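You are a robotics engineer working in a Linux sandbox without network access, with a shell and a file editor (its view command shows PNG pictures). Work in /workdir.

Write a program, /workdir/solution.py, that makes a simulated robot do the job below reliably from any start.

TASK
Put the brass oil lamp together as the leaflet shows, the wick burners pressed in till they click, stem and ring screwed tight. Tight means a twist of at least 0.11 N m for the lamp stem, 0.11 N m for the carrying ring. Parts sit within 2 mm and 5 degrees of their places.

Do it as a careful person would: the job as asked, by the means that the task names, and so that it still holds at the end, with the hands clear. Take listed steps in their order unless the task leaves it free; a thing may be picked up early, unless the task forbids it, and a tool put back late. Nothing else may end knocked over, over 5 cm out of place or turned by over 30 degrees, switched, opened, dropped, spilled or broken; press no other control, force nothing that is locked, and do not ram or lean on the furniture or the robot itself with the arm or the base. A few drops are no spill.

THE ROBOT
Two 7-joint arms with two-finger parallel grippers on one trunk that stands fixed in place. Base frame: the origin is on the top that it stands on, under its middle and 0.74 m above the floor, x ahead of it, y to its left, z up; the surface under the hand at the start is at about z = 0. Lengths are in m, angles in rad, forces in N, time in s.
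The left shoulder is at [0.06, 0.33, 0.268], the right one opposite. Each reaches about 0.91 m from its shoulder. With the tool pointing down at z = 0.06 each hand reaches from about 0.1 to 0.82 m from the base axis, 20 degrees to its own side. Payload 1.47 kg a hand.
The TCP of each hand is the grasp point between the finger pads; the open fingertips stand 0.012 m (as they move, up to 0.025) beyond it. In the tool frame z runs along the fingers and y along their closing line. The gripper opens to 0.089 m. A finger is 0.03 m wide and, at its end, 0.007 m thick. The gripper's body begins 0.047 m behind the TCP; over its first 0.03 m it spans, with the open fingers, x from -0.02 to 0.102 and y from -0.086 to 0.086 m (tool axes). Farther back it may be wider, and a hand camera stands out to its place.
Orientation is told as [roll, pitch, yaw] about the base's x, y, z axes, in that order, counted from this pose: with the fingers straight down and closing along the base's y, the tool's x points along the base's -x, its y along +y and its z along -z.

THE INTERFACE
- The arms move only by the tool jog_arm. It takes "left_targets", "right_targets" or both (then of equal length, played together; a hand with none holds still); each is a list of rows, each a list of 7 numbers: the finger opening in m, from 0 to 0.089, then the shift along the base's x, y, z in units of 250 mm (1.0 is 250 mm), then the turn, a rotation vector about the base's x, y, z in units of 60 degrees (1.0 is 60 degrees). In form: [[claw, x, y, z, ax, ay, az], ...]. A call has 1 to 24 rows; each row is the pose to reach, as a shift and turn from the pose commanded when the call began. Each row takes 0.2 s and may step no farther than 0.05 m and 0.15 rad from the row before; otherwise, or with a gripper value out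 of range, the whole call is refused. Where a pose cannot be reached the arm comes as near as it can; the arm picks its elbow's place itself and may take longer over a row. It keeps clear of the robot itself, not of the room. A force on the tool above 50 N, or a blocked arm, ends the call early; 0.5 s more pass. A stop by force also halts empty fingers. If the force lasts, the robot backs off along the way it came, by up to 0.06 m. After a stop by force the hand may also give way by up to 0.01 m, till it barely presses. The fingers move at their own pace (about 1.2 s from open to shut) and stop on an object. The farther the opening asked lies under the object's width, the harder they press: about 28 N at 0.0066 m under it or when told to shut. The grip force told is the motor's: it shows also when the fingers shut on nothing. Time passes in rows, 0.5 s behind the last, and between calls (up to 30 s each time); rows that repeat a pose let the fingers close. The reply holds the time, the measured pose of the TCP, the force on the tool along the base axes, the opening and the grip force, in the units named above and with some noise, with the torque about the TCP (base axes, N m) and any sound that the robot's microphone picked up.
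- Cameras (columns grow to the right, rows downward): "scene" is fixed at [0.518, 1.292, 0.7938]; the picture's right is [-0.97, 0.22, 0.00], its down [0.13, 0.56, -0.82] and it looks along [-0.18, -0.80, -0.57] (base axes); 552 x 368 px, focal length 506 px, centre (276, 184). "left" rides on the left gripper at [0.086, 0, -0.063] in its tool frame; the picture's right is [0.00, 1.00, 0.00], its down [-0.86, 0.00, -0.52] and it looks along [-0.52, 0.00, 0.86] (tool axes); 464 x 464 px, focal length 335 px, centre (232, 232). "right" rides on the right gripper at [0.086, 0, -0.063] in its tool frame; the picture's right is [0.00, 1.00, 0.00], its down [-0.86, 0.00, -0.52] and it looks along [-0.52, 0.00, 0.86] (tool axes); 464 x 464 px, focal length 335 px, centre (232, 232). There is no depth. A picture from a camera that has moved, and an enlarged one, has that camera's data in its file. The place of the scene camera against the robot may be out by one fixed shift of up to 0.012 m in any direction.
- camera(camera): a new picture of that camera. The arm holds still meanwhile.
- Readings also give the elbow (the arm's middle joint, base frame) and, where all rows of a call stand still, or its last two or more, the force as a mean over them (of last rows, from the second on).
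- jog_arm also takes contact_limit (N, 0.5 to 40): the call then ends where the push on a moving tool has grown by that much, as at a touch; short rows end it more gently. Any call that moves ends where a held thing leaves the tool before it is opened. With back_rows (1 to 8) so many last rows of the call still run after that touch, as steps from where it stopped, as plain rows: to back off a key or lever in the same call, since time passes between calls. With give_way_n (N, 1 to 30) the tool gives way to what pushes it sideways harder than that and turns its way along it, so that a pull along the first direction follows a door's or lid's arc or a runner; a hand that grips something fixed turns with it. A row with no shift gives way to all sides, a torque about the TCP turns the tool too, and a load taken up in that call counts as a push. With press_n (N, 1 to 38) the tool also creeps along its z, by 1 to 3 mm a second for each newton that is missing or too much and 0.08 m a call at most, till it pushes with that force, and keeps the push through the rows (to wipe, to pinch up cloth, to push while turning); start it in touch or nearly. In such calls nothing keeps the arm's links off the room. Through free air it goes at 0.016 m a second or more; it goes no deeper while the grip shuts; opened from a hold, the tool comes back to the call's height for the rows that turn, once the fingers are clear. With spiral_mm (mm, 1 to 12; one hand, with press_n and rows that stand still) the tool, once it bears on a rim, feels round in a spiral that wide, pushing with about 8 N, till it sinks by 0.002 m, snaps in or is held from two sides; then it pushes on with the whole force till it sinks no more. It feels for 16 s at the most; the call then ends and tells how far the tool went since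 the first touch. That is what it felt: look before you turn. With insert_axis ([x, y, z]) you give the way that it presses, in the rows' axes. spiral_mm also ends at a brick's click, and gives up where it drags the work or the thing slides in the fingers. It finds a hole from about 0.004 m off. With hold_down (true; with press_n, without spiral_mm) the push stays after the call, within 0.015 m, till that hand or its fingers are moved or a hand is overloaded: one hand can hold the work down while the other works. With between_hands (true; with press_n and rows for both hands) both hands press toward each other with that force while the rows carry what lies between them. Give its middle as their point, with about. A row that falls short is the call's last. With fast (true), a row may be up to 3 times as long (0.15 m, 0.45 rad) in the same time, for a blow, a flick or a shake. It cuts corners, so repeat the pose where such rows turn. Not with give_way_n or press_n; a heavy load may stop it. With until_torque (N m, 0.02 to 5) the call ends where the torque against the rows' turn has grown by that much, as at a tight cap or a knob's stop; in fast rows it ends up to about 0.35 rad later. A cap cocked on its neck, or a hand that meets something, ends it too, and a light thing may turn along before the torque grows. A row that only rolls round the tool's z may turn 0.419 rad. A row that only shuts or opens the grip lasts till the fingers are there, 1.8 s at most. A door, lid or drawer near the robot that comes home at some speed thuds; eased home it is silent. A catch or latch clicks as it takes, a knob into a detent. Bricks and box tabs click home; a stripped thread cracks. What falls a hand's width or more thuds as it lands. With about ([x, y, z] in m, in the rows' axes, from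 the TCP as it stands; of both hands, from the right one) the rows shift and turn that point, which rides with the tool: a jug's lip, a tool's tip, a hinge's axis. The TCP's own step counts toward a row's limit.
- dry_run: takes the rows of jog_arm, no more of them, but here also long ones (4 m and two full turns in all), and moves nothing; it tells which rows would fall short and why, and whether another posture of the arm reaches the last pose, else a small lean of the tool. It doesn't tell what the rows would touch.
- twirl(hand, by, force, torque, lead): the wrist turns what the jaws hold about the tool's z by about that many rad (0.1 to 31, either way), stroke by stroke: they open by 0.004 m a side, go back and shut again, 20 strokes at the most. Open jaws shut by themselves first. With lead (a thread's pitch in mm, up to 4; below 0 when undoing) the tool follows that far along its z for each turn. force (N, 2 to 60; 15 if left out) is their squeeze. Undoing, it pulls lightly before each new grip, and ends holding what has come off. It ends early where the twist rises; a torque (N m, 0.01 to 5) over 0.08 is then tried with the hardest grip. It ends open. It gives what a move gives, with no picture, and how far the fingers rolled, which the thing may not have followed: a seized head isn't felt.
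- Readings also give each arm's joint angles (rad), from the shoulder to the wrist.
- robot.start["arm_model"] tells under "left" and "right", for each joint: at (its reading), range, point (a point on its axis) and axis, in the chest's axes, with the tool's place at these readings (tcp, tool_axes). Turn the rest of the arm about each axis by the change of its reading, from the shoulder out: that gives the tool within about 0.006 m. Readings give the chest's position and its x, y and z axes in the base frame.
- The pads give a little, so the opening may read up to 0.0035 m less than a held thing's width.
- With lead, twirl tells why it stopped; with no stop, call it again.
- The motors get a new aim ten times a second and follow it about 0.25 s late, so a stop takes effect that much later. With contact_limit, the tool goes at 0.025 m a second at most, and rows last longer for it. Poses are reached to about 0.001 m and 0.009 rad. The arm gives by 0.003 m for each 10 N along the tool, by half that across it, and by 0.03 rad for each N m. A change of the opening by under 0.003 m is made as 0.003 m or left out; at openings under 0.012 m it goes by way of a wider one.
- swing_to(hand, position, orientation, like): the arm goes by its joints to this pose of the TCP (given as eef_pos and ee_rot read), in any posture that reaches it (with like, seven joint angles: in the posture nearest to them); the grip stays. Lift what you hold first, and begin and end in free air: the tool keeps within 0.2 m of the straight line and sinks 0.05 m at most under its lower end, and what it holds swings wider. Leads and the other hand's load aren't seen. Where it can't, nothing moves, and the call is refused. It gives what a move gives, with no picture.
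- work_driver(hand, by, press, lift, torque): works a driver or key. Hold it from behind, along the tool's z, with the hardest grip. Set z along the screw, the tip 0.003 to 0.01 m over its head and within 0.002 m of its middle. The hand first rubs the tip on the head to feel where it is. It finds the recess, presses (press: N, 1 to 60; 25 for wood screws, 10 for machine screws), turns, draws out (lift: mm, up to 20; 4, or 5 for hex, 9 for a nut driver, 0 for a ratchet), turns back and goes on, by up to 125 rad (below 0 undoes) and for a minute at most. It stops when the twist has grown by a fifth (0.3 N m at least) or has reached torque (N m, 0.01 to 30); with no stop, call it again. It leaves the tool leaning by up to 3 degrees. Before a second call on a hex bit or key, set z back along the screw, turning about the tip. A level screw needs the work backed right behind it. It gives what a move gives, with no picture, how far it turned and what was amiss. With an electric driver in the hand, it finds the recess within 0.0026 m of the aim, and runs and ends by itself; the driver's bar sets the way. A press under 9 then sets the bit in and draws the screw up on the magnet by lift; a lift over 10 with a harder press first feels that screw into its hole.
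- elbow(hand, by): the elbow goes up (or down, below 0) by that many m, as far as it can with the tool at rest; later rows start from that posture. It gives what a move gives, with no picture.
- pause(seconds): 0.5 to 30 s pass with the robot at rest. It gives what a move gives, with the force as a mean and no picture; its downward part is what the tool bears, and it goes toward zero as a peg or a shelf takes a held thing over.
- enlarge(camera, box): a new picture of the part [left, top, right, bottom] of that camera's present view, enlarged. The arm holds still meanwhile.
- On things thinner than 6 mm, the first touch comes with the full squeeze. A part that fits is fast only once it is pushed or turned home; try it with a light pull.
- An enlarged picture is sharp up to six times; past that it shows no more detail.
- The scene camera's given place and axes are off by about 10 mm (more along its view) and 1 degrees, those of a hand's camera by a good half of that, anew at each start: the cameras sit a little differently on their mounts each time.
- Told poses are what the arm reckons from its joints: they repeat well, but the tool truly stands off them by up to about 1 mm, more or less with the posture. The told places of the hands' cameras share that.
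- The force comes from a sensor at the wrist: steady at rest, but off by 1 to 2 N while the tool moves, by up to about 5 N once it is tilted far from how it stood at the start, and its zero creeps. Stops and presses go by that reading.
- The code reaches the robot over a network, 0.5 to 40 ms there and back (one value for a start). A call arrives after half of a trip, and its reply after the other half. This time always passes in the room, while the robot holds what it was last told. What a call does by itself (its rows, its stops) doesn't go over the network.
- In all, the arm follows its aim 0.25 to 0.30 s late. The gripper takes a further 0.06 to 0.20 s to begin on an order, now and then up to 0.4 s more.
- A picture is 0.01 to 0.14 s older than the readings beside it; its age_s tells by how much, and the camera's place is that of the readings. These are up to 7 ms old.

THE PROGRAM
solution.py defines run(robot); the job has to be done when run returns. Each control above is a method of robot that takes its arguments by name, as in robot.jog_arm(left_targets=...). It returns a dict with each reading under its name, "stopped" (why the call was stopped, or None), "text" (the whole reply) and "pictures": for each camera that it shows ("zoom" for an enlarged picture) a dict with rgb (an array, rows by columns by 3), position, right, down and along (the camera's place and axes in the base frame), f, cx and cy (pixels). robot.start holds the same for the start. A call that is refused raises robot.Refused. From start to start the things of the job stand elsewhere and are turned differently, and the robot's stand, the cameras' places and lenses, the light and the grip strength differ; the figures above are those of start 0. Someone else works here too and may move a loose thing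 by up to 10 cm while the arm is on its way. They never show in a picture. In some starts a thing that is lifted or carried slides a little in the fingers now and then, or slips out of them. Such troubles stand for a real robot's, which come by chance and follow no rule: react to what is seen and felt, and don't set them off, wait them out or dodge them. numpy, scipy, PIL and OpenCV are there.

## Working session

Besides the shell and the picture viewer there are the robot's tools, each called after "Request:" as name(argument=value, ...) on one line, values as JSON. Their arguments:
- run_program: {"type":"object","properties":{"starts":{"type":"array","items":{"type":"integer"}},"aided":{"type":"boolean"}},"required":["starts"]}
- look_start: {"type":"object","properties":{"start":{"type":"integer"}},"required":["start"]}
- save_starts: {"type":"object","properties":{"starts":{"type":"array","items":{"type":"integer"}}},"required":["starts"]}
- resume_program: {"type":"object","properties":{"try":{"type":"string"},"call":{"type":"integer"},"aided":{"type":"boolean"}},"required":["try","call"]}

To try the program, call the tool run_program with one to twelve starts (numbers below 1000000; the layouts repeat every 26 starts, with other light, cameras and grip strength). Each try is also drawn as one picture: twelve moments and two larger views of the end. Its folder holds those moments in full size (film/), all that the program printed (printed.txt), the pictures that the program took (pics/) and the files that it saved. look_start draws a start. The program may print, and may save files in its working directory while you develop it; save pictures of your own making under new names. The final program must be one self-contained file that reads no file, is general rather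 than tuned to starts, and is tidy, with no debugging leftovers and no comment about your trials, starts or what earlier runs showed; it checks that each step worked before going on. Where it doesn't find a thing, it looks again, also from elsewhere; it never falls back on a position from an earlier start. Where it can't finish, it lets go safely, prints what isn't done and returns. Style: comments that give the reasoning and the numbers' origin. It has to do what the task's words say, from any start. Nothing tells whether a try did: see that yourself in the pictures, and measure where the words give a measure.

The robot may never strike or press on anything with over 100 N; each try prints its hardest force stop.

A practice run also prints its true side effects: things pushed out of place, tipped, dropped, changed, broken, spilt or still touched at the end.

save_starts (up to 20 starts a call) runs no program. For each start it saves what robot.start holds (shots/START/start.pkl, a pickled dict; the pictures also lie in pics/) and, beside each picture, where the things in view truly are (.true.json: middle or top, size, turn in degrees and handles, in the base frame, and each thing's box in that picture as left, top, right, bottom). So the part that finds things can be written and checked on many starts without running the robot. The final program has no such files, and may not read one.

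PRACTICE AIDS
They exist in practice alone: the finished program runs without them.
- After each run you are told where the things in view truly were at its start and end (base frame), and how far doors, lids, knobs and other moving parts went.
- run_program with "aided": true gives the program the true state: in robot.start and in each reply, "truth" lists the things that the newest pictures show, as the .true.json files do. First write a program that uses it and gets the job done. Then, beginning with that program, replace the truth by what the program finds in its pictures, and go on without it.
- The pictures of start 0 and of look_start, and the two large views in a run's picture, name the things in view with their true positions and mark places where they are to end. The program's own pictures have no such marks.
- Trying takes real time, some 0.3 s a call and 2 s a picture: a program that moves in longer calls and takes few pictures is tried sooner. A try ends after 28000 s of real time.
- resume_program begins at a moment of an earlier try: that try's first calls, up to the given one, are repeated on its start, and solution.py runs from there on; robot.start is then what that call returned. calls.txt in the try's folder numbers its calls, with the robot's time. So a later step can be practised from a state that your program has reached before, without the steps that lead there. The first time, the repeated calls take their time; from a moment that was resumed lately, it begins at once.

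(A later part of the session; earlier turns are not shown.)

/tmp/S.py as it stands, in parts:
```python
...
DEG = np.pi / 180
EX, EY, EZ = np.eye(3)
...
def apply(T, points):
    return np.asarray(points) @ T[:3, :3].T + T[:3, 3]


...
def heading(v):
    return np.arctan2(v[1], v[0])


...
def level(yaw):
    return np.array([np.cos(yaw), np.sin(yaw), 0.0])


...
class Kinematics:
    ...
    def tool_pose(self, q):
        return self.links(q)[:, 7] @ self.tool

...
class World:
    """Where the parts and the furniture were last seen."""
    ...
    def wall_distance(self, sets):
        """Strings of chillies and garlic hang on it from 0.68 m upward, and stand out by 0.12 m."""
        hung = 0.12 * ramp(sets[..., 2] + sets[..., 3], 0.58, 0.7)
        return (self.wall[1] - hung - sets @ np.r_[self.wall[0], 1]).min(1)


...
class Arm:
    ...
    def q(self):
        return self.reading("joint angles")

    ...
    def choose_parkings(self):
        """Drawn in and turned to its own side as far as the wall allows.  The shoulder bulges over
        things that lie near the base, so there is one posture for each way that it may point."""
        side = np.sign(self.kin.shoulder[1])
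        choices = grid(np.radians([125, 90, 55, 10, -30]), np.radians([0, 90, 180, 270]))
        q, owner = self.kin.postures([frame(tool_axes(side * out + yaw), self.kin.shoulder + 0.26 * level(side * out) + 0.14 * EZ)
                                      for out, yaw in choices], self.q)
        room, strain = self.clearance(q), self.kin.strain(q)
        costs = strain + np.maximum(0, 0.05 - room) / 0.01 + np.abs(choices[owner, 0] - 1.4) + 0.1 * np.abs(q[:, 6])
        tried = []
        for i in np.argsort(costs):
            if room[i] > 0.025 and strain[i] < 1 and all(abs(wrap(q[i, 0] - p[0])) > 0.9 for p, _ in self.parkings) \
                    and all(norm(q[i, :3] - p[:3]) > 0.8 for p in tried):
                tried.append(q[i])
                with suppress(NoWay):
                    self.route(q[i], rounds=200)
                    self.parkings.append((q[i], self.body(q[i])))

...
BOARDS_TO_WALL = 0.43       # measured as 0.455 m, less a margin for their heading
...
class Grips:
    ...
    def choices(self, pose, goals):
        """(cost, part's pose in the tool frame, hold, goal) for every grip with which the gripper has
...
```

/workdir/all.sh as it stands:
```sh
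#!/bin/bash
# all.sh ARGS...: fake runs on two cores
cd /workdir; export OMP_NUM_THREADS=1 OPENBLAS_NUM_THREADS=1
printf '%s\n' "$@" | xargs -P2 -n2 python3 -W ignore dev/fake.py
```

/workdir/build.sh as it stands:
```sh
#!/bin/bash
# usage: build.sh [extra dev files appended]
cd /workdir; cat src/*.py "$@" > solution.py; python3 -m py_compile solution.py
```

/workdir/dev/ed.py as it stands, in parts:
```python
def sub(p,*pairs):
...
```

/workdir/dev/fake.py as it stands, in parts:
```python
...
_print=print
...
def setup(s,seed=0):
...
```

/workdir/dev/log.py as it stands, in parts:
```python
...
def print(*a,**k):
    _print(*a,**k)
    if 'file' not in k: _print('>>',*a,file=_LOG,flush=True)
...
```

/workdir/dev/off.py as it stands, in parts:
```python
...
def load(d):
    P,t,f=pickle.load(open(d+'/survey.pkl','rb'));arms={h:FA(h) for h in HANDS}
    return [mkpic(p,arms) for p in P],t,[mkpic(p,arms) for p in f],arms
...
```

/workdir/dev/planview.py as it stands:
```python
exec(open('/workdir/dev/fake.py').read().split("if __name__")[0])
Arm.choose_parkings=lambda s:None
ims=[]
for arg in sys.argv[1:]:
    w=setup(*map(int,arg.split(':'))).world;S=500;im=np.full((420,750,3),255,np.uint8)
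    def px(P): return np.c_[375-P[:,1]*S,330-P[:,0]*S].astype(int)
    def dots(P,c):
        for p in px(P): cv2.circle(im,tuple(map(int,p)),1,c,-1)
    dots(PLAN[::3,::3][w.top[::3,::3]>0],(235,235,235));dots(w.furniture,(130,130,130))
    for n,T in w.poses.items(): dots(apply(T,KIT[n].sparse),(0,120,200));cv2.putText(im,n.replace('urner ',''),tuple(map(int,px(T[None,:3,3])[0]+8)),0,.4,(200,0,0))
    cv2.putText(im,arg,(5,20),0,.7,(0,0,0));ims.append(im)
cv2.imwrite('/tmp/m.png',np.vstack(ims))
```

```bash
cd /workdir && export OMP_NUM_THREADS=1 OPENBLAS_NUM_THREADS=1; grep -n "wall" /tmp/src_bak1/*.py /tmp/src_bak2/*.py src/*.py | grep -v "#" ; grep -n -i "park" runs/033_start52/log.txt | head; python3 - <<'E'
import pickle
for r in ('033_start52','033_start55','033_start56'):
    try:
        s=pickle.load(open(f'/workdir/runs/{r}/state_67.pkl','rb'))
    except Exception as e:
        import glob;print(r,e,glob.glob(f'/workdir/runs/{r}/state*')[:3]);continue
    print(r,type(s), list(s)[:20] if isinstance(s,dict) else '')
E
sed -n 1,200p dev/log.py | grep -n "def checkpoint" -A32
```

```text
/tmp/src_bak1/20_parts.py:25:    """Points all over a slice: its wall and its two ends."""
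/tmp/src_bak1/40_world.py:53:        """Least gap between each set of balls and the parts, furniture, table and wall."""
/tmp/src_bak1/40_world.py:55:        flats = np.minimum(centres[..., 2], self.wall[1] - centres @ self.wall[0])
/tmp/src_bak1/50_motion.py:102:            gaps.append((self.world.wall[1] - tool @ self.world.wall[0] - balls[:, 3]).min(1))
/tmp/src_bak1/50_motion.py:181:        """Drawn in and turned to its own side as far as the wall allows.  The shoulder bulges over
/tmp/src_bak1/70_finding.py:82:    world.wall = (T[:3, 0], apply(T, 0.2 * EX) @ T[:3, 0])
/tmp/src_bak1/70_finding.py:114:                world.wall = (T[:3, 0], apply(world.leaflet, 0.21 * EX) @ T[:3, 0])
/tmp/src_bak1/70_finding.py:131:    top[((behind > 0) & (np.abs(across) < 0.215)) | (PLAN @ world.wall[0] > world.wall[1] + 0.03)] = 0
/tmp/src_bak2/20_parts.py:25:    """Points all over a slice: its wall and its two ends."""
/tmp/src_bak2/40_world.py:48:        """Least gap between each set of balls and the parts, furniture, table and wall."""
/tmp/src_bak2/40_world.py:50:        return np.minimum((np.minimum(things, sets[..., 2]) - sets[..., 3]).min(1), self.wall_distance(sets))
/tmp/src_bak2/40_world.py:52:    def wall_distance(self, sets):
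/tmp/src_bak2/40_world.py:53:        return (self.wall[1] - sets @ np.r_[self.wall[0], 1]).min(1)
/tmp/src_bak2/50_motion.py:110:            gaps += [world.distance(arm[:, link >= 1]), world.wall_distance(hand)]
/tmp/src_bak2/50_motion.py:211:        """Drawn in and turned to its own side as far as the wall allows.  The shoulder bulges over
/tmp/src_bak2/70_finding.py:83:    world.wall = (T[:3, 0], apply(T, 0.2 * EX) @ T[:3, 0])
/tmp/src_bak2/70_finding.py:96:    how the wall runs."""
/tmp/src_bak2/70_finding.py:109:        world.wall = (middle[:3, 0], apply(world.leaflet, 0.21 * EX) @ middle[:3, 0])
/tmp/src_bak2/70_finding.py:126:    top[((behind > 0) & (np.abs(across) < 0.215)) | (PLAN @ world.wall[0] > world.wall[1] + 0.03)] = 0
src/20_parts.py:25:    """Points all over a slice: its wall and its two ends."""
src/40_world.py:48:        """Least gap between each set of balls and the parts, furniture, table and wall."""
src/40_world.py:50:        return np.minimum((np.minimum(things, sets[..., 2]) - sets[..., 3]).min(1), self.wall_distance(sets))
src/40_world.py:52:    def wall_distance(self, sets):
src/40_world.py:55:        return (self.wall[1] - hung - sets @ np.r_[self.wall[0], 1]).min(1)
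src/50_motion.py:110:            gaps += [world.distance(arm[:, link >= 1]), world.wall_distance(hand)]
src/50_motion.py:216:        """Drawn in and turned to its own side as far as the wall allows.  The shoulder bulges over
src/70_finding.py:84:    world.wall = (T[:3, 0], apply(T, 0.2 * EX) @ T[:3, 0])
src/70_finding.py:97:    how the wall runs."""
src/70_finding.py:110:        world.wall = (middle[:3, 0], apply(middle, BOARDS_TO_WALL * EX) @ middle[:3, 0])
src/70_finding.py:127:    top[((behind > 0) & (np.abs(across) < 0.215)) | (PLAN @ world.wall[0] > world.wall[1] + 0.03)] = 0
033_start52 [Errno 2] No such file or directory: '/workdir/runs/033_start52/state_67.pkl' ['/workdir/runs/033_start52/state_87.pkl', '/workdir/runs/033_start52/state_797.pkl', '/workdir/runs/033_start52/state_805.pkl']
033_start55 [Errno 2] No such file or directory: '/workdir/runs/033_start55/state_67.pkl' ['/workdir/runs/033_start55/state_626.pkl', '/workdir/runs/033_start55/state_225.pkl', '/workdir/runs/033_start55/state_493.pkl']
033_start56 [Errno 2] No such file or directory: '/workdir/runs/033_start56/state_67.pkl' ['/workdir/runs/033_start56/state_351.pkl', '/workdir/runs/033_start56/state_607.pkl', '/workdir/runs/033_start56/state_653.pkl']
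75:def checkpoint(job,label):
76-    w=dict(job.world.__dict__,_tree=(None,None))
77-    _pk.dump(dict(world=w,scout={k:v for k,v in job.scout.__dict__.items() if k not in('world','arms')},job={k:v for k,v in job.__dict__.items() if k not in('world','arms','scout','built')},arms=[{k:(tuple(v) if k=='load' and v else v) for k,v in a.__dict__.items() if k in('asked','at_work','load','parkings','mount','white','camera','f','size')} for a in job.arms],start={k:v for k,v in _START[0].items()},n=_N[0],readings={k:v for k,v in job.arms[0].readings.items() if k!='pictures'}),open(f'state_{_N[0]}.pkl','wb'))
78-    dbg('CHECKPOINT',label,_N[0])
79-_START=[None]
80-def restore(robot,path):
81-    import types
82-    s=_pk.load(open('/workdir/runs/'+path,'rb'));_START[0]=s['start']
83-    job=Job(types.SimpleNamespace(start=s['start']));job.world.__dict__.update(s['world']);job.scout.__dict__.update(s['scout']);job.built=job.scout.built;job.__dict__.update(s['job'])
84-    for a,d in zip(job.arms,s['arms']):
85-        a.__dict__.update(d);a.robot=robot;a.load=a.load and Load(*a.load);a.readings.update(robot.start)
86-    _N[0]=s['n'];return job
87-def guarded(f):
88-    def run(robot):
89-        _START[0]=dict(robot.start)
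90-        try: f(robot)
91-        except Exception: dbg(_tb.format_exc());_print('FAILED',_tb.format_exc()[-200:])
92-        finally: _pk.dump((_START[0]['arm_model'],_START[0]['chest position'],SW),open('swings.pkl','wb'));_pk.dump(RAW,open('raw.pkl','wb'));_pk.dump(FITS,open('fits.pkl','wb'))
93-    return run
94-def surveyed(robot):
95-    """A job with the stored survey of this start (0..25)."""
96-    LAY=_pk.load(open('/workdir/dev/layouts.pkl','rb'))
97-    s=min(LAY,key=lambda s:sum(norm(np.subtract(LAY[s]['start'][h+'_joint angles'],robot.start[h+'_joint angles'])) for h in HANDS));L=LAY[s]
98-    job=Job(robot);w=job.world;w.poses,w.leaflet,w.boards,w.top,w.wall=L['poses'],L['leaflet'],L['boards'],L['top'],L['wall']
99-    B=w.boards[0][1];w.wall=(B[:3,0],apply(B,BOARDS_TO_WALL*EX)@B[:3,0])
100-    f=L['furniture'];w.furniture=np.vstack([w.stand_points,f[cKDTree(w.stand_points).query(f)[0]>0.006]])
101-    for a,c in zip(job.arms,L['cams']): a.mount,a.white=c;a.jog((0.38-a.pose[2,3])*EZ,step=.03)
102-    for a in job.arms: a.choose_parkings()
103-    dbg('layout',s);return job,s
```

```bash
cd /workdir && export OMP_NUM_THREADS=1 OPENBLAS_NUM_THREADS=1; cat > dev/e9.py <<'E'
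import sys
exec(open('/workdir/dev/fake.py').read().split("if __name__")[0])
for r in sorted(glob.glob('/workdir/runs/033_*')):
    f=sorted(glob.glob(r+'/state_*.pkl'),key=lambda f:int(f.split('_')[-1][:-4]))[0]
    s=pickle.load(open(f,'rb'))
    w=s['world'];B=w['boards'][0][1]
    _print(r[-7:],'wall',w['wall'][0][:2],round(w['wall'][1],3),'new',round(apply(B,BOARDS_TO_WALL*EX)@B[:3,0],3))
    if w['wall'][0][1]<-.3:
        for p,b in s['arms'][1]['parkings']:
            W=World(w['bases']);W.wall=(B[:3,0],apply(B,BOARDS_TO_WALL*EX)@B[:3,0])
            d=W.wall[1]-b@np.r_[W.wall[0],1]
            _print('    ',p,'plain',d.min().round(3),'hung',W.wall_distance(b[None]).round(3),'top',(b[:,2]+b[:,3]).max().round(3))
E
python3 -W ignore dev/e9.py; python3 dev/planview.py 0 >/dev/null; ls shots | head -30; ls start0/pics
```

```text
start52 wall [ 0.71 -0.7 ] 0.482 new 0.518
     [-2.48 -0.7   0.17  2.1   0.11  1.73 -0.15] plain 0.102 hung [0.03] top 0.707
     [ 2.36  1.06  2.56  2.04 -0.56  2.01  0.83] plain 0.102 hung [0.04] top 0.707
     [-0.59 -1.17 -0.58  2.02 -0.63  2.12 -0.6 ] plain 0.08 hung [0.04] top 0.707
     [ 0.59 -0.68 -0.04  2.11 -0.02  1.72 -1.54] plain 0.096 hung [-0.02] top 0.707
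start53 wall [1.   0.01] 0.578 new 0.619
start55 wall [ 0.71 -0.7 ] 0.477 new 0.518
     [-2.48 -0.7   0.17  2.11  0.11  1.73 -0.15] plain 0.102 hung [0.03] top 0.707
     [ 2.36  1.06  2.56  2.05 -0.56  2.01  0.83] plain 0.102 hung [0.04] top 0.707
     [ 0.63 -0.68 -0.06  2.11 -0.04  1.72 -1.52] plain 0.093 hung [-0.03] top 0.707
     [-0.38 -0.83  0.46  2.08  0.35  1.82 -2.06] plain 0.105 hung [0.02] top 0.707
start56 wall [ 0.71 -0.7 ] 0.496 new 0.519
     [-2.48 -0.7   0.17  2.1   0.11  1.73 -0.15] plain 0.104 hung [0.03] top 0.707
     [ 2.36  1.06  2.56  2.05 -0.56  2.01 -0.74] plain 0.082 hung [0.04] top 0.707
     [-0.59 -1.17 -0.58  2.02 -0.63  2.12 -0.6 ] plain 0.082 hung [0.04] top 0.707
     [ 0.66 -0.68 -0.08  2.11 -0.05  1.72  0.07] plain 0.083 hung [-0.03] top 0.707
start59 wall [1. 0.] 0.668 new 0.718
start61 wall [1.   0.01] 0.709 new 0.718
start64 wall [ 0.71 -0.7 ] 0.513 new 0.519
     [-2.48 -0.7   0.17  2.11  0.11  1.73 -0.15] plain 0.103 hung [0.03] top 0.708
     [-1.58 -0.75 -0.33  2.1  -0.23  1.76  0.31] plain 0.103 hung [0.04] top 0.708
     [-0.59 -1.17 -0.58  2.02 -0.63  2.12 -0.6 ] plain 0.081 hung [0.04] top 0.708
     [ 0.54 -0.68 -0.01  2.11 -0.01  1.72  0.01] plain 0.083 hung [-0.02] top 0.708
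start68 wall [1. 0.] 0.692 new 0.717
0
1
10
11
12
13
14
15
16
17
18
19
2
20
21
22
23
24
25
3
4
5
6
7
8
9
000_left.json
000_left.png
000_right.json
000_right.png
000_scene.json
000_scene.png
```

View /workdir/start0/pics/000_scene.png

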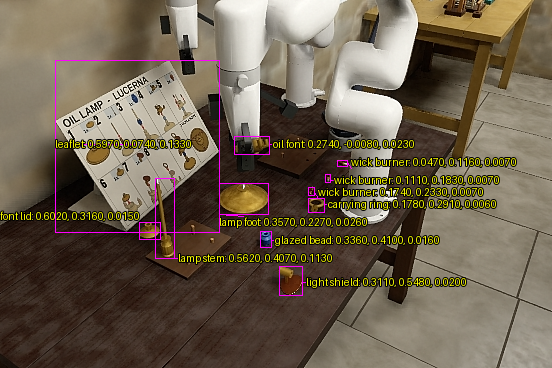

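```bash
cd /workdir && grep -l -i -E "stopped: " runs/03*/printed.txt runs/040*/printed.txt; grep -h -i -E "stopped" runs/03*/printed.txt | sort | uniq -c | sort -rn | head; ls -lt dev | head -30; ls -lt /tmp/*.png /tmp/*.py 2>/dev/null | head -20; ls runs/*/pics 2>/dev/null | head -30; ls runs/039_start12 runs/040_start12
```

```text
runs/033_start55/printed.txt
runs/033_start56/printed.txt
      1 {'stopped': None, 'text': "right hand would fall short: row 8, 9, 10, 11, 12 (row 8: the arm would meet the robot's body; short by 0.012 m and 0.0 rad; no clear posture reaches the last pose from here)", 'right hand would fall short': "row 8, 9, 10, 11, 12 (row 8: the arm would meet the robot's body; short by 0.012 m and 0.0 rad; no clear posture reaches the last pose from here)"} 1.3190505504608154
      1 lid: the left arm was stopped: stopped (left hand): the held thing left the tool; the commanded pose is now the measured one
      1 burner 3: the right arm was stopped: stopped (right hand): the held thing left the tool; the commanded pose is now the measured one
      1 burner 1: the right arm was stopped: stopped (right hand): the arm was blocked; the commanded pose is now the measured one
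      1 Stopped, because there is no way to take the wick burner.  Not mounted: shield, lid, ring, burner 1, burner 2, burner 3.
      1 Stopped, because there is no way to take the carrying ring.  Not mounted: ring.
      1 Stopped, because the wick burner was not found.  Not mounted: shield, lid, ring, burner 1, burner 2, burner 3.
      1 Stopped, because the right arm cannot go there.  Not mounted: shield, lid, ring, burner 3.
total 32308
-rw-r--r-- 1 agent agent      731 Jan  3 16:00 e9.py
-rw-r--r-- 1 agent agent       50 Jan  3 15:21 resume.txt
-rw-r--r-- 1 agent agent     6792 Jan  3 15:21 log.py
-rw-r--r-- 1 agent agent     1221 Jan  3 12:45 corner.py
-rw-r--r-- 1 agent agent      724 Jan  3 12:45 res.py
-rw-r--r-- 1 agent agent     6450 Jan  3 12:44 fake.py
-rw-r--r-- 1 agent agent     1429 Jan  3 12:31 survey.py
-rw-r--r-- 1 agent agent      637 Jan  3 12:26 regcmp.py
-rw-r--r-- 1 agent agent     1008 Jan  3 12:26 regress.py
-rw-r--r-- 1 agent agent     1589 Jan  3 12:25 colstat.py
-rw-r--r-- 1 agent agent     1437 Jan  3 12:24 edges.py
-rw-r--r-- 1 agent agent      687 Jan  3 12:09 e5.py
-rw-r--r-- 1 agent agent      565 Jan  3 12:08 pics.py
-rw-r--r-- 1 agent agent     1917 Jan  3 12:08 off.py
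-rw-r--r-- 1 agent agent     2248 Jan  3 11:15 why.py
-rw-r--r-- 1 agent agent 32889566 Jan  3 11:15 layouts.pkl
-rw-r--r-- 1 agent agent      989 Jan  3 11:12 boards.py
-rw-r--r-- 1 agent agent      722 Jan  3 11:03 planview.py
-rw-r--r-- 1 agent agent      305 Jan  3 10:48 full.py
-rw-r--r-- 1 agent agent     1592 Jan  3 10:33 sw3.py
-rw-r--r-- 1 agent agent     1518 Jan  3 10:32 sw2.py
-rw-r--r-- 1 agent agent      600 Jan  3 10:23 e8.py
-rw-r--r-- 1 agent agent     1592 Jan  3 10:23 mklayouts.py
-rw-r--r-- 1 agent agent     1193 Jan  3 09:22 cmp.py
-rw-r--r-- 1 agent agent      249 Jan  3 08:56 e7.py
-rw-r--r-- 1 agent agent     1618 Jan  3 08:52 sw.py
-rw-r--r-- 1 agent agent      942 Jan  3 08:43 e6.py
-rw-r--r-- 1 agent agent     1260 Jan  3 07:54 undef.py
-rw-r--r-- 1 agent agent      383 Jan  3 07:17 ed.py
-rw-r--r-- 1 agent agent   54809 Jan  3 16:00 /tmp/m.png
-rw-r--r-- 1 agent agent  129033 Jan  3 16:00 /tmp/S.py
-rw-r--r-- 1 agent agent    1832 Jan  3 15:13 /tmp/a.py
-rw-r--r-- 1 agent agent  402359 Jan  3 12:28 /tmp/e_033_start64_15.png
-rw-r--r-- 1 agent agent  402194 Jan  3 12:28 /tmp/e_033_start55_45.png
-rw-r--r-- 1 agent agent  472819 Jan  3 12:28 /tmp/e_033_start52_37.png
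-rw-r--r-- 1 agent agent  463123 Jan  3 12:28 /tmp/e_035_start52_11.png
-rw-r--r-- 1 agent agent     910 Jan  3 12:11 /tmp/t.py
-rw-r--r-- 1 agent agent 1059943 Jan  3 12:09 /tmp/m1.png
-rw-r--r-- 1 agent agent    2205 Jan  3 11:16 /tmp/e.py
-rw-r--r-- 1 agent agent     813 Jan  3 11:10 /tmp/b.py
-rw-r--r-- 1 agent agent     292 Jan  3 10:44 /tmp/fd.py
-rw-r--r-- 1 agent agent    1861 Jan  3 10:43 /tmp/fitcol.py
-rw-r--r-- 1 agent agent     412 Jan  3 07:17 /tmp/v.py
-rw-r--r-- 1 agent agent    1717 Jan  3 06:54 /tmp/c.py
-rw-r--r-- 1 agent agent     552 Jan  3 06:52 /tmp/d.py
-rw-r--r-- 1 agent agent     743 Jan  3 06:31 /tmp/f2.py
-rw-r--r-- 1 agent agent     593 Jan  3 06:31 /tmp/f1.py
-rw-r--r-- 1 agent agent 2518339 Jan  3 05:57 /tmp/m2.png
-rw-r--r-- 1 agent agent 2676459 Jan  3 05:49 /tmp/m0.png
000_scene.png
runs/039_start12:
calls.txt
film.png
fits.pkl
log.txt
printed.txt
raw.pkl
solution.py
swings.pkl

runs/040_start12:
calls.txt
dry.pkl
film.png
fits.pkl
log.txt
printed.txt
raw.pkl
solution.py
swings.pkl
```

```bash
cd /workdir && cat /tmp/a.py; cat runs/039_start12/printed.txt | head; grep -n "def run" -A40 runs/039_start12/solution.py | tail -45; grep -n "blocked" -B8 -A3 runs/033_start56/log.txt | cut -c1-220 | head -40; python3 - <<'E'
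import pickle
for r in ('039','040'):
    try:
        R=pickle.load(open(f'/workdir/runs/{r}_start12/raw.pkl','rb'));print(r,type(R),len(R))
    except Exception as e: print(e)
E
```

```text
exec(open('/workdir/dev/off.py').read())
import re,collections
from scipy.optimize import least_squares
D=pickle.load(open('/workdir/runs/031_start12/dry.pkl','rb'))
base=np.array([.06,.33,0]);S={'body':[],'other arm':[]}
for d in D:
    m=re.search(r"\(row (\d+): the arm would meet the (?:robot's )?(body|other arm); short by ([\d.]+) m and ([\d.]+)",d['text'])
    if d['post'] or not m or int(m[1])<4 or float(m[3])>.016 or float(m[4])>.03: continue
    k=int(m[1])-1;T=shifted(d['P'][k],unit((d['P'][k-1]-d['P'][k])[:3,3])*float(m[3]));S[m[2]].append((T,d['w']))
print({k:len(v) for k,v in S.items()})
T=np.array([s[0] for s in S['body']]);W=np.array([s[1] for s in S['body']])
def gaps(p,T=T,W=W):
    B=p[:-1].reshape(-1,5);h=p[-1];out=[]
    for x,y,z,r,k in B:
        g=[]
        for s in (-1,1):
            c=np.einsum('nij,nj->ni',T[:,:3,:3],np.c_[x+0*W,s*(y+k*W*10),z+0*W])+T[:,:3,3]-base
            c[:,2]=np.maximum(0,c[:,2]-h);g.append(norm(c)-r)
        out.append(np.minimum(*g))
    return np.array(out)
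rng=np.random.default_rng(0);res=[]
for t in range(40):
    p0=np.r_[0,0,0,.075,0, 0,.01,-.01,.085,.05, 0,.06,-.05,.085,0, 0,0,-.1,.11,0, .086,0,-.08,.09,0, 0,0,-.2,.1,0,.22]+rng.normal(0,.01,31)
    f=least_squares(lambda p:np.r_[gaps(p).min(0),.02*(p-p0)],p0,loss='cauchy',f_scale=.002);res.append((f.cost,f.x))
for c,p in sorted(res,key=lambda r:r[0])[:3]:
    g=gaps(p);print(round(c*1e6),np.percentile(np.abs(g.min(0))*1e3,[50,75,90]),np.bincount(g.argmin(0)),p[-1]);print((p[:-1].reshape(-1,5)*1e3).round())
print('other arm: z w tilt r | cam r z | body r z')
for Tt,w in S['other arm'][:25]:
    f=lambda q:(norm((apply(Tt,q)-base)[:2])*1e3,apply(Tt,q)[2]*1e3)
    print(np.array([Tt[2,3]*1e3,w*1e3,180-lean(Tt)/DEG,f([0,0,0])[0],*f([.086,0,-.08]),*f([0,0,-.1]),*f([0,0,-.2])]).round().astype(int))
FAILED ravel
    self.go(postures[-1])
    ~~~~~~~^^^^^^^^^^^^^^
  File "solution.py", line 773, in go
    raise NoWay(f"the {self.hand} arm cannot go there")
<run_path>.NoWay: the right arm cannot go there

--
2606:    def run(robot):
2607-        _START[0]=dict(robot.start)
2608-        try: f(robot)
2609-        except Exception: dbg(_tb.format_exc());_print('FAILED',_tb.format_exc()[-200:])
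2610-        finally: _pk.dump((_START[0]['arm_model'],_START[0]['chest position'],SW),open('swings.pkl','wb'));_pk.dump(RAW,open('raw.pkl','wb'));_pk.dump(FITS,open('fits.pkl','wb'))
2611-    return run
2612-def surveyed(robot):
2613-    """A job with the stored survey of this start (0..25)."""
2614-    LAY=_pk.load(open('/workdir/dev/layouts.pkl','rb'))
2615-    s=min(LAY,key=lambda s:sum(norm(np.subtract(LAY[s]['start'][h+'_joint angles'],robot.start[h+'_joint angles'])) for h in HANDS));L=LAY[s]
2616-    job=Job(robot);w=job.world;w.poses,w.leaflet,w.boards,w.top,w.wall=L['poses'],L['leaflet'],L['boards'],L['top'],L['wall']
2617-    B=w.boards[0][1];w.wall=(B[:3,0],apply(B,BOARDS_TO_WALL*EX)@B[:3,0])
2618-    f=L['furniture'];w.furniture=np.vstack([w.stand_points,f[cKDTree(w.stand_points).query(f)[0]>0.006]])
2619-    for a,c in zip(job.arms,L['cams']): a.mount,a.white=c;a.jog((0.38-a.pose[2,3])*EZ,step=.03)
2620-    for a in job.arms: a.choose_parkings()
2621-    dbg('layout',s);return job,s
2622-@guarded
2623:def run(robot):
2624-    import re
2625-    job,s=surveyed(robot);w=job.world;global column_cost
2626-    cc=column_cost;column_cost=lambda *a:0
2627-    name=min((n for n in KIT if KIT[n] is BURNER),key=lambda n:norm(w.poses[n][:3,3]-w.bases[0]));D=[]
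2628-    for a in job.arms: a.go(a.parkings[0][0])
2629-    P0=next(resting_poses(BURNER,[EX]))
2630-    for a in job.arms[::-1]:
2631-      c,q=a.best_postures([[frame(tool_axes(1.7,.6),(.1,.16,.16))]],.03);a.travel(q[0])
2632-      for yaw in (0,25,45,65,90,135):
2633-        pose=squared_up(BURNER,shifted(turned(P0,EZ*(yaw*DEG+8*DEG),0*EZ),(.072,.247,0)));w.poses[name]=pose;C=[]
2634-        for rough in (False,True):
2635-            g=Grips(job.arms,w,name,rough);C+=g.choices(pose,[pose])
2636-        out=[]
2637-        for cost,grip,hold,_ in C:
2638-            T=pose@inv(grip);op=hold.width+PLAY;gp=ball_gaps(riding(T,guard_balls(op)),w.columns)
2639-            if gp<-0.012 or cost>5 or not np.isfinite(a.best_postures([[shifted(T,(0,-.03,0))]],op)[0][0]): continue
2640-            out.append((gp,cost,T,op))
2641-        for gp,cost,T,op in sorted(out,key=lambda o:-o[0])[:12]:
2642-            r=''
2643-            for h in (0,.02,.04,.07):
2644-                a.asked=op;t=robot.dry_run(**a.rows(*a.way_to(shifted(T,h*EZ)),np.linspace(0,1,9)[1:]))['text'];D.append((a.hand,T,op,h,t))
2645-                m=re.search(r"\(row \d+: (.*?); short by ([\d.]+)",t)
2646-                r+=' ok' if not m else f" {m[1].split()[-1][:4]}{float(m[2])*1e3:.0f}{'' if 'no clear posture' in t else '+'}"
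2647-            dbg(a.hand[0],yaw,f'gap{gp*1e3:.0f} c{cost:.1f} op{op*1e3:.0f} p{np.arcsin(T[2,0])/DEG:.0f} r{np.arcsin(T[2,1])/DEG:.0f} az{heading(T[:3,2])/DEG-98:.0f} R{norm((T[:3,3]-w.bases[0])[:2])*1e3:.0f}',r)
2648-      a.asked=.03;a.go(a.parkings[0][0])
2649-    _pk.dump(D,open('dry.pkl','wb'))
334-#297 t475/659 l pause seconds=0.5 -> [ 100.1 -128.8   29.1] F [0.  0.3 0.4] M [-0.04 -0.01  0.  ] w24.0/0N
335-#298 t477/660 l jog_arm 2x w0.004 [0. 0. 0.] [0. 0. 0.] -> [ 100.1 -128.8   29.1] F [-0.1  0.3  0.5] M [-0.03 -0.02  0.01] w13.9/25N
336-#299 t478/662 l jog_arm 1x w0.004 [ 0.  0. 20.] [0. 0. 0.] contact_limit=15 -> [  99.5 -129.2   48.7] F [0.1 0.  0.3] M [0.   0.   0.01] w13.9/25N
337-#300 t480/663 l jog_arm 5x w0.004 [ 0.  0. 60.] [0. 0. 0.] -> [  99.5 -128.4  108.8] F [0.1 0.5 0.3] M [-0.06  0.01  0.  ] w13.9/25N
338-#301 t483/667 l swing_to -> [222.5  83.6 317. ] F [-0.4  0.  -1.1] M [ 0.09 -0.09 -0.04] w13.9/25N dq0.05
339-#302 t484/669 l swing_to -> [231.4 233.2 219.9] F [-1.8  0.1 -1.2] M [ 0.18  0.01 -0.28] w13.9/25N dq0.01
340-#303 t486/671 l jog_arm 1x w0.004 [ -0.9  -0.9 -17.9] [ 0. -0. -0.] contact_limit=6 -> [230.4 231.7 202.2] F [-2.   0.5 -1.2] M [ 0.15  0.   -0.31] w13.9/25N
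341-#304 l enlarge
342:#305 t489/676 r swing_to -> [ 368.1 -131.4  518.9] F [ 0.1 -0.2 -0.4] M [ 0.05  0.03 -0.01] w65.3/0N dq0.02 the right forearm leant on something, up to 19 N stops so far: 1 stopped (right hand): the arm was blocked
343:>> burner 1: the right arm was stopped: stopped (right hand): the arm was blocked; the commanded pose is now the measured one
344-#306 t490/677 l jog_arm 2x w0.004 [ 0.  0. 20.] [0. 0. 0.] -> [229.9 231.3 222.3] F [-2.   0.4 -1.6] M [ 0.21  0.   -0.31] w13.9/25N stops so far: 1
345-CHECKPOINT freed 306
346-#307 t492/682 l swing_to -> [231.  232.3 220.1] F [-2.1  0.5 -1.3] M [ 0.18 -0.01 -0.33] w13.9/24N dq0.02 stops so far: 1
039 <class 'list'> 0
040 <class 'list'> 0
```

```bash
cd /workdir && export OMP_NUM_THREADS=1 OPENBLAS_NUM_THREADS=1; cat dev/ed.py; cat > /tmp/e.py <<'E'
exec(open('dev/ed.py').read())
sub('50','''np.radians([125, 90, 55, 10, -30]), np.radians([0, 90, 180, 270]))''','''np.radians([125, 90, 55, 10, -25, -45]), np.radians([0, 90, 180, 270]), [0.14, 0.06])''',
'''0.26 * level(side * out) + 0.14 * EZ)
                                      for out, yaw in choices], self.q)''','''0.26 * level(side * out) + up * EZ)
                                      for out, yaw, up in choices], self.q)''',
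'''np.abs(choices[owner, 0] - 1.4) + 0.1 * np.abs(q[:, 6])''','''np.abs(choices[owner] - (1.4, 0, 0.14)) @ (1, 0, 5) + 0.1 * np.abs(q[:, 6])''',
'rounds=200','rounds=80')
E
python3 /tmp/e.py; cat > dev/e9.py <<'E'
import sys
exec(open('/workdir/dev/fake.py').read().split("if __name__")[0])
for lay in range(26):
    t=time.time();job=setup(lay)
    out=[]
    for a in job.arms:
        side=np.sign(a.kin.shoulder[1]);s=''
        for p,b in a.parkings:
            T=a.kin.tool_pose(p)[0];d=T[:3,3]-a.kin.shoulder
            s+=f" {heading(d)*side/DEG:.0f}{'L' if d[2]<.1 else ''}({p[0]:.1f})"
        out.append(s)
    _print(lay,'diag' if job.world.wall[0][1]<-.3 else '    ',out,round(time.time()-t))
E
python3 -W ignore dev/e9.py
```

```text
def sub(p,*pairs):
    import glob
    p=glob.glob('/workdir/src/'+p+'*')[0] if p.isdigit() else p
    s=open(p).read()
    for a,b in zip(pairs[::2],pairs[1::2]):
        if isinstance(a,tuple):
            i=s.index(a[0]);j=s.index(a[1],i) if a[1] else len(s);s=s[:i]+b+s[j:];continue
        assert s.count(a)==1,(p,a,s.count(a))
        s=s.replace(a,b)
    open(p,'w').write(s)
0 diag [' 90(-1.9) 90(-1.0) 90(2.4) 90(0.0) 125(-2.8) 10(1.4)', ' -45(0.2)'] 5
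1      [' 90(-1.9) 90(-1.0) 90(2.4) 90(0.0) 90L(1.0) 125(-2.8)', ' 90(-1.9) 90(-1.0) 90(2.4) 90(0.0) 90L(1.0) 125(-2.8)'] 4
2      [' 90(-1.9) 90(-1.0) 55(0.3) 125(-2.8) 55L(1.6)', ' 90(-1.9) 90(-1.0) 90(0.0) 90L(1.0) 125(-2.8) 10L(2.4)'] 4
3 diag [' 90(-0.9) 55(0.5) 55L(1.6)', ' -45(0.2)'] 5
4 diag [' 90(-1.0) 90(2.4) 55(0.6) 55(-2.7)', ' -45(0.2)'] 4
5      [' 90(-1.9) 90(-1.0) 90(0.0) 90L(1.0) 125(-2.8) 10L(2.4)', ' 90(-1.9) 90(-1.0) 55(0.6) 125(-2.8) 55L(1.6)'] 3
6 diag [' 90(-1.9) 90(-1.0) 90(0.0) 90L(1.0) 125(-2.8) 10L(2.4)', ' -45(0.2)'] 4
7      [' 90(-1.9) 90(-1.0) 90(0.0) 90L(1.0) 125(-2.8) 10L(2.4)', ' 90(-1.9) 90(-1.0) 55(0.3) 125(-2.8) 55L(1.6)'] 4
8      [' 90(-1.9) 90(-1.0) 90(2.4) 55(0.6) 125(-2.8)', ' 90(-1.9) 90(-1.0) 90(0.0) 90L(1.0) 125(-2.8) 10L(2.4)'] 4
9      [' 90(2.4) 90(0.0)', ' 90(-1.9) 90(-1.0) 90(0.0) 90L(1.0) 125(-2.8) 10L(2.4)'] 4
10      [' 90(-1.9) 90(-1.0) 55(0.6) 125(-2.8) 55L(1.6)', ' 90(-1.9) 90(-1.0) 90(0.0) 90L(1.0) 125(-2.8) 10L(2.4)'] 4
11 diag [' 90(-1.9) 90(-1.0) 90(0.0) 90L(1.0) 125(-2.8) 10L(2.4)', ' -45(0.2)'] 5
12 diag [' 90(-1.9) 90(-1.0) 55(-0.1) 90L(1.0) 125(-2.8) 10L(2.4)', ' 125L(-1.6) 125(-0.6) 125L(0.4) 125(-2.5)'] 4
13      [' 55(-0.1) 10(1.4) 10L(2.4)', ' 90(-1.9) 90(-1.0) 90(0.0) 90L(1.0) 125(-2.8) 10L(2.4)'] 4
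14 diag [' 90(-1.9) 90(-1.0) 90(0.0) 90L(1.0) 125(-2.8) 10L(2.4)', ' -45(0.2)'] 5
15      [' 90(-1.9) 90(-1.0) 90(2.4) 90(0.0) 90L(1.0) 125(-2.8)', ' 90(-1.9) 90(-1.0) 55(0.5) 125(-2.8) 55L(1.6)'] 4
16      [' 90(-1.9) 90(-1.0) 55(0.3) 125(-2.8) 55L(1.6)', ' 90(-1.9) 90(-1.0) 90(0.0) 90L(1.0) 125(-2.8) 10L(2.4)'] 4
17 diag [' 90(2.4) 55(-0.4) 55(0.6)', ' -45(0.2) 125(2.6)'] 5
18 diag [' 55(-0.1) 55L(1.6)', ' -45(0.2)'] 5
19 diag [' 90(-1.9) 90(-1.0) 90(2.4) 55(0.5) 125(-2.8)', ' -45(0.2)'] 5
20      [' 90(-1.9) 90(-1.0) 90(2.4) 90(0.0) 90L(1.0) 125(-2.8)', ' 90(-1.9) 90(-1.0) 90(2.4) 55(0.4) 125(-2.8) 10(1.4)'] 4
21      [' 90(-0.7) 55(0.5) 55L(1.6)', ' 90(-1.9) 90(-1.0) 90(0.0) 90L(1.0) 125(-2.8) 10L(2.4)'] 4
22 diag [' 55(0.5) 55L(1.6) 55(-0.4)', ' -45(0.2) 125(2.6)'] 5
23      [' 90(-1.9) 90(-1.0) 90(2.4) 90(0.0) 90L(1.0) 125(-2.8)', ' 90(-1.9) 90(-1.0) 55(0.6) 125(-2.8) 55L(1.6)'] 4
24 diag [' 90(2.4) 55(-0.1) 10(-1.1) 10L(1.1)', ' -45(0.2)'] 6
25 diag [' 90(-1.9) 90(-1.0) 90(2.4) 55(0.5) 125(-2.8)', ' -45(0.2)'] 4
```

```bash
cd /workdir; time ./all.sh 0 22 4 25 3 6 11 14 17 18 19 24 2>&1 | cut -c1-600
```

```text
0 ok 63s sw152 [1150, 0, 8] burner 2 STAGE c2.3 r w33 p-0>-0 r0; burner 3 c4.6 l w14 p-0>-90 r0; ring STAGE c3.7 l w16 p55>55 r0
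4 ok 68s sw146 [1028, 0, 7] burner 2 c4.6 l w14 p-0>-90 r0; burner 3 STAGE c1.4 r w14 p-7>-8 r0; ring STAGE c3.1 r w16 p1>5 r-30
22 ok 50s sw138 [1929, 0, 7] look8@burner 2; burner 3 STAGE c3.2 l w14 p-15>-15 r0
25 ok 48s sw144 [987, 0, 7] burner 1 STAGE c3.4 r w33 p-23>-23 r0; burner 3 c4.6 l w14 p0>-90 r0; ring c4.5 l w44 p-5>90 r0; look8@ring
3 ok 54s sw131 [957, 0, 10] burner 3 c4.8 l w14 p-0>90 r-0
11 ok 58s sw145 [1195, 0, 8] 
6 ok 57s sw131 [1034, 0, 8] burner 1 STAGE c2.8 l w14 p15>15 r0; burner 3 c4.5 l w14 p-0>90 r-0
14 ok 51s sw139 [880, 0, 8] burner 3 c4.6 l w14 p-0>90 r0; ring STAGE c1.8 r w16 p-2>-2 r-0
19 ok 55s sw143 [1880, 1, 7] 
17 ok 65s sw148 [2321, 1, 6] ring c5.2 l w44 p-12>73 r1
24 ok 41s sw147 [1875, 0, 13] 
18 ok 54s sw136 [1968, 0, 9] burner 2 STAGE c1.2 r w14 p0>0 r0; ring c4.7 r w16 p-35>60 r-0
real	5m43.420s
user	10m41.680s
sys	0m16.521s
```

```bash
cd /workdir && export OMP_NUM_THREADS=1 OPENBLAS_NUM_THREADS=1; grep -c "0.14, 0.06" src/50_motion.py; time ./all.sh 1 2 5 7 8 10 12 13 15 20 21 23 2>&1 | cut -c1-500
```

```text
1
5 ok 75s sw186 [1034, 0, 2] burner 2 STAGE c1.2 r w14 p0>0 r0; burner 2 STAGE c1.5 r w14 p-0>0 r-0; burner 3 STAGE c1.7 r w14 p-8>-8 r0
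1 ok 109s sw219 [6128, 7, 0] burner 1 STAGE c3.0 r w14 p-23>-23 r0; burner 2 STAGE c2.7 l w33 p-0>-0 r0; burner 3 c5.9 l w14 p53>-38 r0
7 ok 53s sw147 [1639, 2, 2] 
2 ok 54s sw156 [1305, 0, 2] 
8 ok 59s sw153 [337, 0, 1] burner 2 STAGE c2.6 l w33 p-7>-8 r0
12 ok 69s sw203 [4445, 3, 3] burner 3 STAGE c6.0 r w33 p52>52 r0
10 ok 47s sw161 [917, 0, 2] 
13 ok 57s sw138 [1821, 2, 3] 
15 ok 66s sw155 [3477, 4, 1] 
21 ok 57s sw152 [1239, 0, 3] 
20 ok 68s sw170 [2870, 2, 0] ring STAGE c2.4 r w16 p-32>-32 r-0
23 ok 50s sw153 [575, 0, 1] 
real	6m38.023s
user	12m7.288s
sys	0m30.200s
```

```bash
cd /workdir && export OMP_NUM_THREADS=1 OPENBLAS_NUM_THREADS=1; cat dev/corner.py; (timeout 560 python3 -W ignore dev/corner.py "burner 1" 24 > /tmp/c1.txt 2>&1 &  timeout 560 python3 -W ignore dev/corner.py ring 24 > /tmp/c2.txt 2>&1; wait); cut -c1-200 /tmp/c1.txt /tmp/c2.txt
```

```text
# corner.py NAME N [seed]: part put close to a base/post/board; plan_taking result
exec(open('/workdir/dev/fake.py').read().split("if __name__")[0])
name=sys.argv[1];rng=np.random.default_rng(int(sys.argv[3]) if sys.argv[3:] else 0);sh=KIT[name];out=[]
for k in range(int(sys.argv[2])):
    if k%6==0: s=rng.integers(26);job=setup(s);w=job.world;others=cKDTree(np.vstack([w.furniture[w.furniture[:,2]<.05]]+[apply(T,KIT[n].sparse) for n,T in w.poses.items() if n!=name])[:,:2])
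    while True:
        T=shifted(turned(next(resting_poses(sh,sh.rests[:1])),EZ*rng.random()*7,np.zeros(3)),np.r_[rng.uniform(0,.7),rng.uniform(-.45,.6),0]);P=apply(T,sh.sparse);d,i=others.query(P[:,:2])
        if 0.003<d.min()<0.018 and on_plan(w.top,P).min()>0 and min(norm(T[:3,3]-b) for b in w.bases)<.65 and (k%2 or min(norm(T[:3,3]-b) for b in w.bases)<.13): break
    w.poses[name]=T;t0=time.time();plan,direct=job.plan_taking(name);m=apply(T,sh.middle)
    o=f"{plan.cost:.1f}{'d' if direct else 'p' if plan.hold in sh.pinches else 's'}" if plan else 'NONE'
    out.append(o+(f"(L{s} {m[0]:.3f},{m[1]:.3f} r{min(norm((m-b)[:2]) for b in w.bases)*1e3:.0f} gap{d.min()*1e3:.0f})" if not plan or plan.cost>7 else ''))
_print(name,*out)
burner 1 5.8d 1.0s 5.9d 5.1d 4.5p 5.0p 5.6d 2.2s 6.0p 6.1p 3.6s 4.8d 5.1d 4.5s 5.0s 4.3p 5.0s 3.2s 4.9s 3.9s 4.6s 4.0d NONE(L0 0.007,0.279 r74 gap4) 2.6s
ring 3.5s 2.7d NONE(L22 0.099,0.254 r86 gap3) 4.7d 9.5p(L22 0.123,0.259 r95 gap11) 2.7d 6.6s 2.1d 7.4p(L16 0.156,0.344 r97 gap13) 2.2s 9.5p(L16 0.151,-0.307 r94 gap9) 2.1d 6.6d NONE(L24 0.683,0.154 r6
```

```bash
cd /workdir && cat dev/full.py dev/res.py; sed -n 1,74p dev/log.py; cat lq.sh; rm -rf /tmp/src_bak3; cp -r src /tmp/src_bak3; ./build.sh dev/log.py dev/full.py; python3 -c "import ast;ast.parse(open('solution.py').read())"
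```

```text
_mount=Job.persist;_CK=[0]
def _lmount(self,name,step,*a):
    if _CK[0]!=_N[0]: _CK[0]=_N[0];checkpoint(self,'before '+step.__name__+' '+name)
    _mount(self,name,step,*a)
Job.persist=_lmount
_fh=Job.free_hands
def _lfh(self):
    _fh(self);checkpoint(self,'freed')
Job.free_hands=_lfh
run=guarded(run)
# generic resume: /tmp/resume.txt lines "RUN CALL [last step name]"; continues the job from that checkpoint
@guarded
def run(robot):
    C=[l.split(None,2) for l in open('/workdir/dev/resume.txt').read().strip().split('\n')]
    def diff(c):
        r=_pk.load(open(f'/workdir/runs/{c[0]}/state_{c[1]}.pkl','rb'))['readings']
        return sum(norm(np.subtract(r[h+'_joint angles'],robot.start[h+'_joint angles'])) for h in HANDS)
    c=min(C,key=diff);dbg('resuming',c,diff(c));job=restore(robot,f'{c[0]}/state_{c[1]}.pkl')
    for name,step in job.steps():
        if name in job.built: continue
        job.mount(name,step)
        if c[2:]==[name]: return
    job.persist("shield",job.check_shield,3);job.stand_clear()

# ---- dev logging
import time as _t
np.set_printoptions(precision=4,suppress=True,linewidth=200)
_LOG=open('log.txt','w');_N=[0];_T0=_t.time()
def dbg(*a):
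    print(*a,file=_LOG,flush=True)
_print=print
def print(*a,**k):
    _print(*a,**k)
    if 'file' not in k: _print('>>',*a,file=_LOG,flush=True)
_call=Arm.call;SW=[]
_STD=('mean force','clock','eef_pos','ee_rot','ft_force','moment','grip_width','finger_force','joint angles','elbow','chest ','joints allow')
def _lcall(self,control,**a):
    _N[0]+=1
    s={k:(v if not k.endswith('targets') else f"{len(v)}x w{v[-1][0]:.3f} {np.round(np.array(v[-1][1:4])*250,1)} {np.round(np.array(v[-1][4:])*60,1)}") for k,v in a.items() if k not in('like','position','orientation','hand','box','camera')}
    q0=self.q;c0=self.readings['clock']
    try:
        r=_call(self,control,**a)
        if control in('swing_to','jog_arm','elbow'): SW.append(dict(n=_N[0],control=control,hand=self.hand,q0=q0,like=np.array(a.get('like',0)),q1=self.q,oq=self.other.q,w=self.width,dt=self.readings['clock']-c0,stopped=r['stopped']))
    except Exception as e:
        SW.append(dict(n=_N[0],control=control,hand=self.hand,q0=q0,like=np.array(a.get('like',0)),q1=None,oq=self.other.q,w=self.width,why=str(e)))
        dbg(_N[0],self.hand[0],control,'REFUSED',e,np.array(a.get('like',0)),self.q);_N[0]-=1;raise
    ex=[l for l in r['text'].split('\n') if not any(k in l.split(':')[0] for k in _STD)]
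    ex=[l.replace('the force on the tool changed by as much as was asked','CONTACT').replace('; the commanded pose is now the measured one','') for l in ex]
    if control in('camera','enlarge'): dbg(f"#{_N[0]} {self.hand[0]} {control}");return r
    dq=f" dq{np.abs(self.q-a['like']).max():.2f}" if 'like' in a else ''
    dbg(f"#{_N[0]} t{self.readings['clock']:.0f}/{_t.time()-_T0:.0f} {self.hand[0]} {control}",*[v if k.endswith('targets') else f"{k}={np.round(v,3)}" for k,v in s.items()],'->',np.round(self.reading('eef_pos')*1000,1),'F',self.reading('ft_force'),'M',self.reading('moment'),f"w{self.width*1000:.1f}/{self.reading('finger_force'):.0f}N{dq}",*ex)
    return r
Arm.call=_lcall
_cwd=Arm.check_way
def _lcwd(s,*by):
    _N[0]+=1
    try: _cwd(s,*by)
    except NoWay: dbg(f'#{_N[0]} dry_run FALLS SHORT',np.round(by[-1][:3,3]*1e3));raise
Arm.check_way=_lcwd
def truth(robot,name=None):
    out={}
    for c in('scene','left','right'):
        _N[0]+=1
        for t in robot.camera(camera=c).get('truth',[]): out[t['name'],tuple(t['centre'])]=t
    o=[t for t in out.values() if name is None or t['name'] in name]
    dbg('TRUTH',[(t['name'],t['centre'],t['yaw'],t['tilt']) for t in o])
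    return o
import pickle as _pk
_pinit=Picture.__init__;RAW=[]
def _lpinit(self,data,arm):
    _pinit(self,data,arm)
    self.raw=dict(rgb=np.array(data['rgb'],np.uint8),f=self.f,centre=self.centre,told=self.told,hand=arm.hand,tool=arm.pose,opening=arm.width,q=arm.q,n=_N[0],opose=arm.other.pose,owidth=arm.other.width,mount=arm.mount,white=arm.white,
                  robot_balls=np.vstack([POST,arm.body()[:len(ARM_BALLS)],arm.other.body()]),truth=arm.readings.get('truth'))
    RAW.append(self.raw)
Picture.__init__=_lpinit
import sys as _sys,traceback as _tb
def _wrap(owner,name,show):
    f=getattr(owner,name) if owner else globals()[name]
    def g(*a,**k):
        t0=_t.process_time();r=f(*a,**k);dbg('  ::',name,show(r,*a),f'[{_t.process_time()-t0:.0f}s]');return r
    if owner: setattr(owner,name,g)
    else: globals()[name]=g
def _ps(T): return f"{np.round(T[:3,3]*1e3,1)} lean{lean(T)/DEG:.1f} yaw{heading(T[:3,0])/DEG:.1f}"
def _fs(f): return f"q{f.quality:.2f} {np.array(list(f.support.values()))} {_ps(f.pose)}"
def _plan(p,g,T,*a):
    n=g.name
    if not p: return n+' NONE'
    A=T@inv(p.grip);G=p.goal@inv(p.grip);h=p.hold
    return f"{n} c{p.cost:.1f} {p.arm.hand[0]} w{h.width*1e3:.0f}/{h.least*1e3:.0f} pitch {np.arcsin(A[2,0])/DEG:.0f}>{np.arcsin(G[2,0].clip(-1,1))/DEG:.0f} roll {np.arcsin(A[2,1])/DEG:.0f} {np.round(apply(p.grip,h.centre)[::2]*1e3)}"
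_wrap(Grips,'plan',_plan)
_wrap(None,'recognise',lambda f,n,*a:n+' '+_fs(f))
FITS=[]
def _fg(f,sh,g,pics,*a):
    FITS.append(dict(name=sh.name,pose=f.pose,guess=g[0],others=f.others,stiffness=f.stiffness,pics=[p.raw['n'] for p in pics]));return f'F{len(FITS)-1} '+sh.name+' '+_fs(f)+f' moved {np.round(f.moved[:3]*1e3,1)} {np.round(f.moved[3:]/DEG,1)}'
_wrap(None,'first_good',_fg)
_wrap(Scout,'measure',lambda T,s,*a:_ps(T)+' lamp '+_ps(s.world.poses[a[4]]))
_wrap(Job,'inspect',lambda h,*a:f'{h*1e3:.1f} mm high')
#!/bin/bash
# quiet log: only eventful lines
cd /workdir; ./lg.sh $1 | sed 's/; the commanded.*//; s/about=[^]]*\]//; s/stopped in row [0-9]* ([a-z]* hand): //' | grep -v "F \[-\?[0-3]\.[0-9]\? -\?[0-3]\.[0-9]\? -\?[0-3]\.[0-9]\?\] .*N$" | grep -v "^ File\|\^\|^  F[0-9]" | cut -c1-${W:-180}
```

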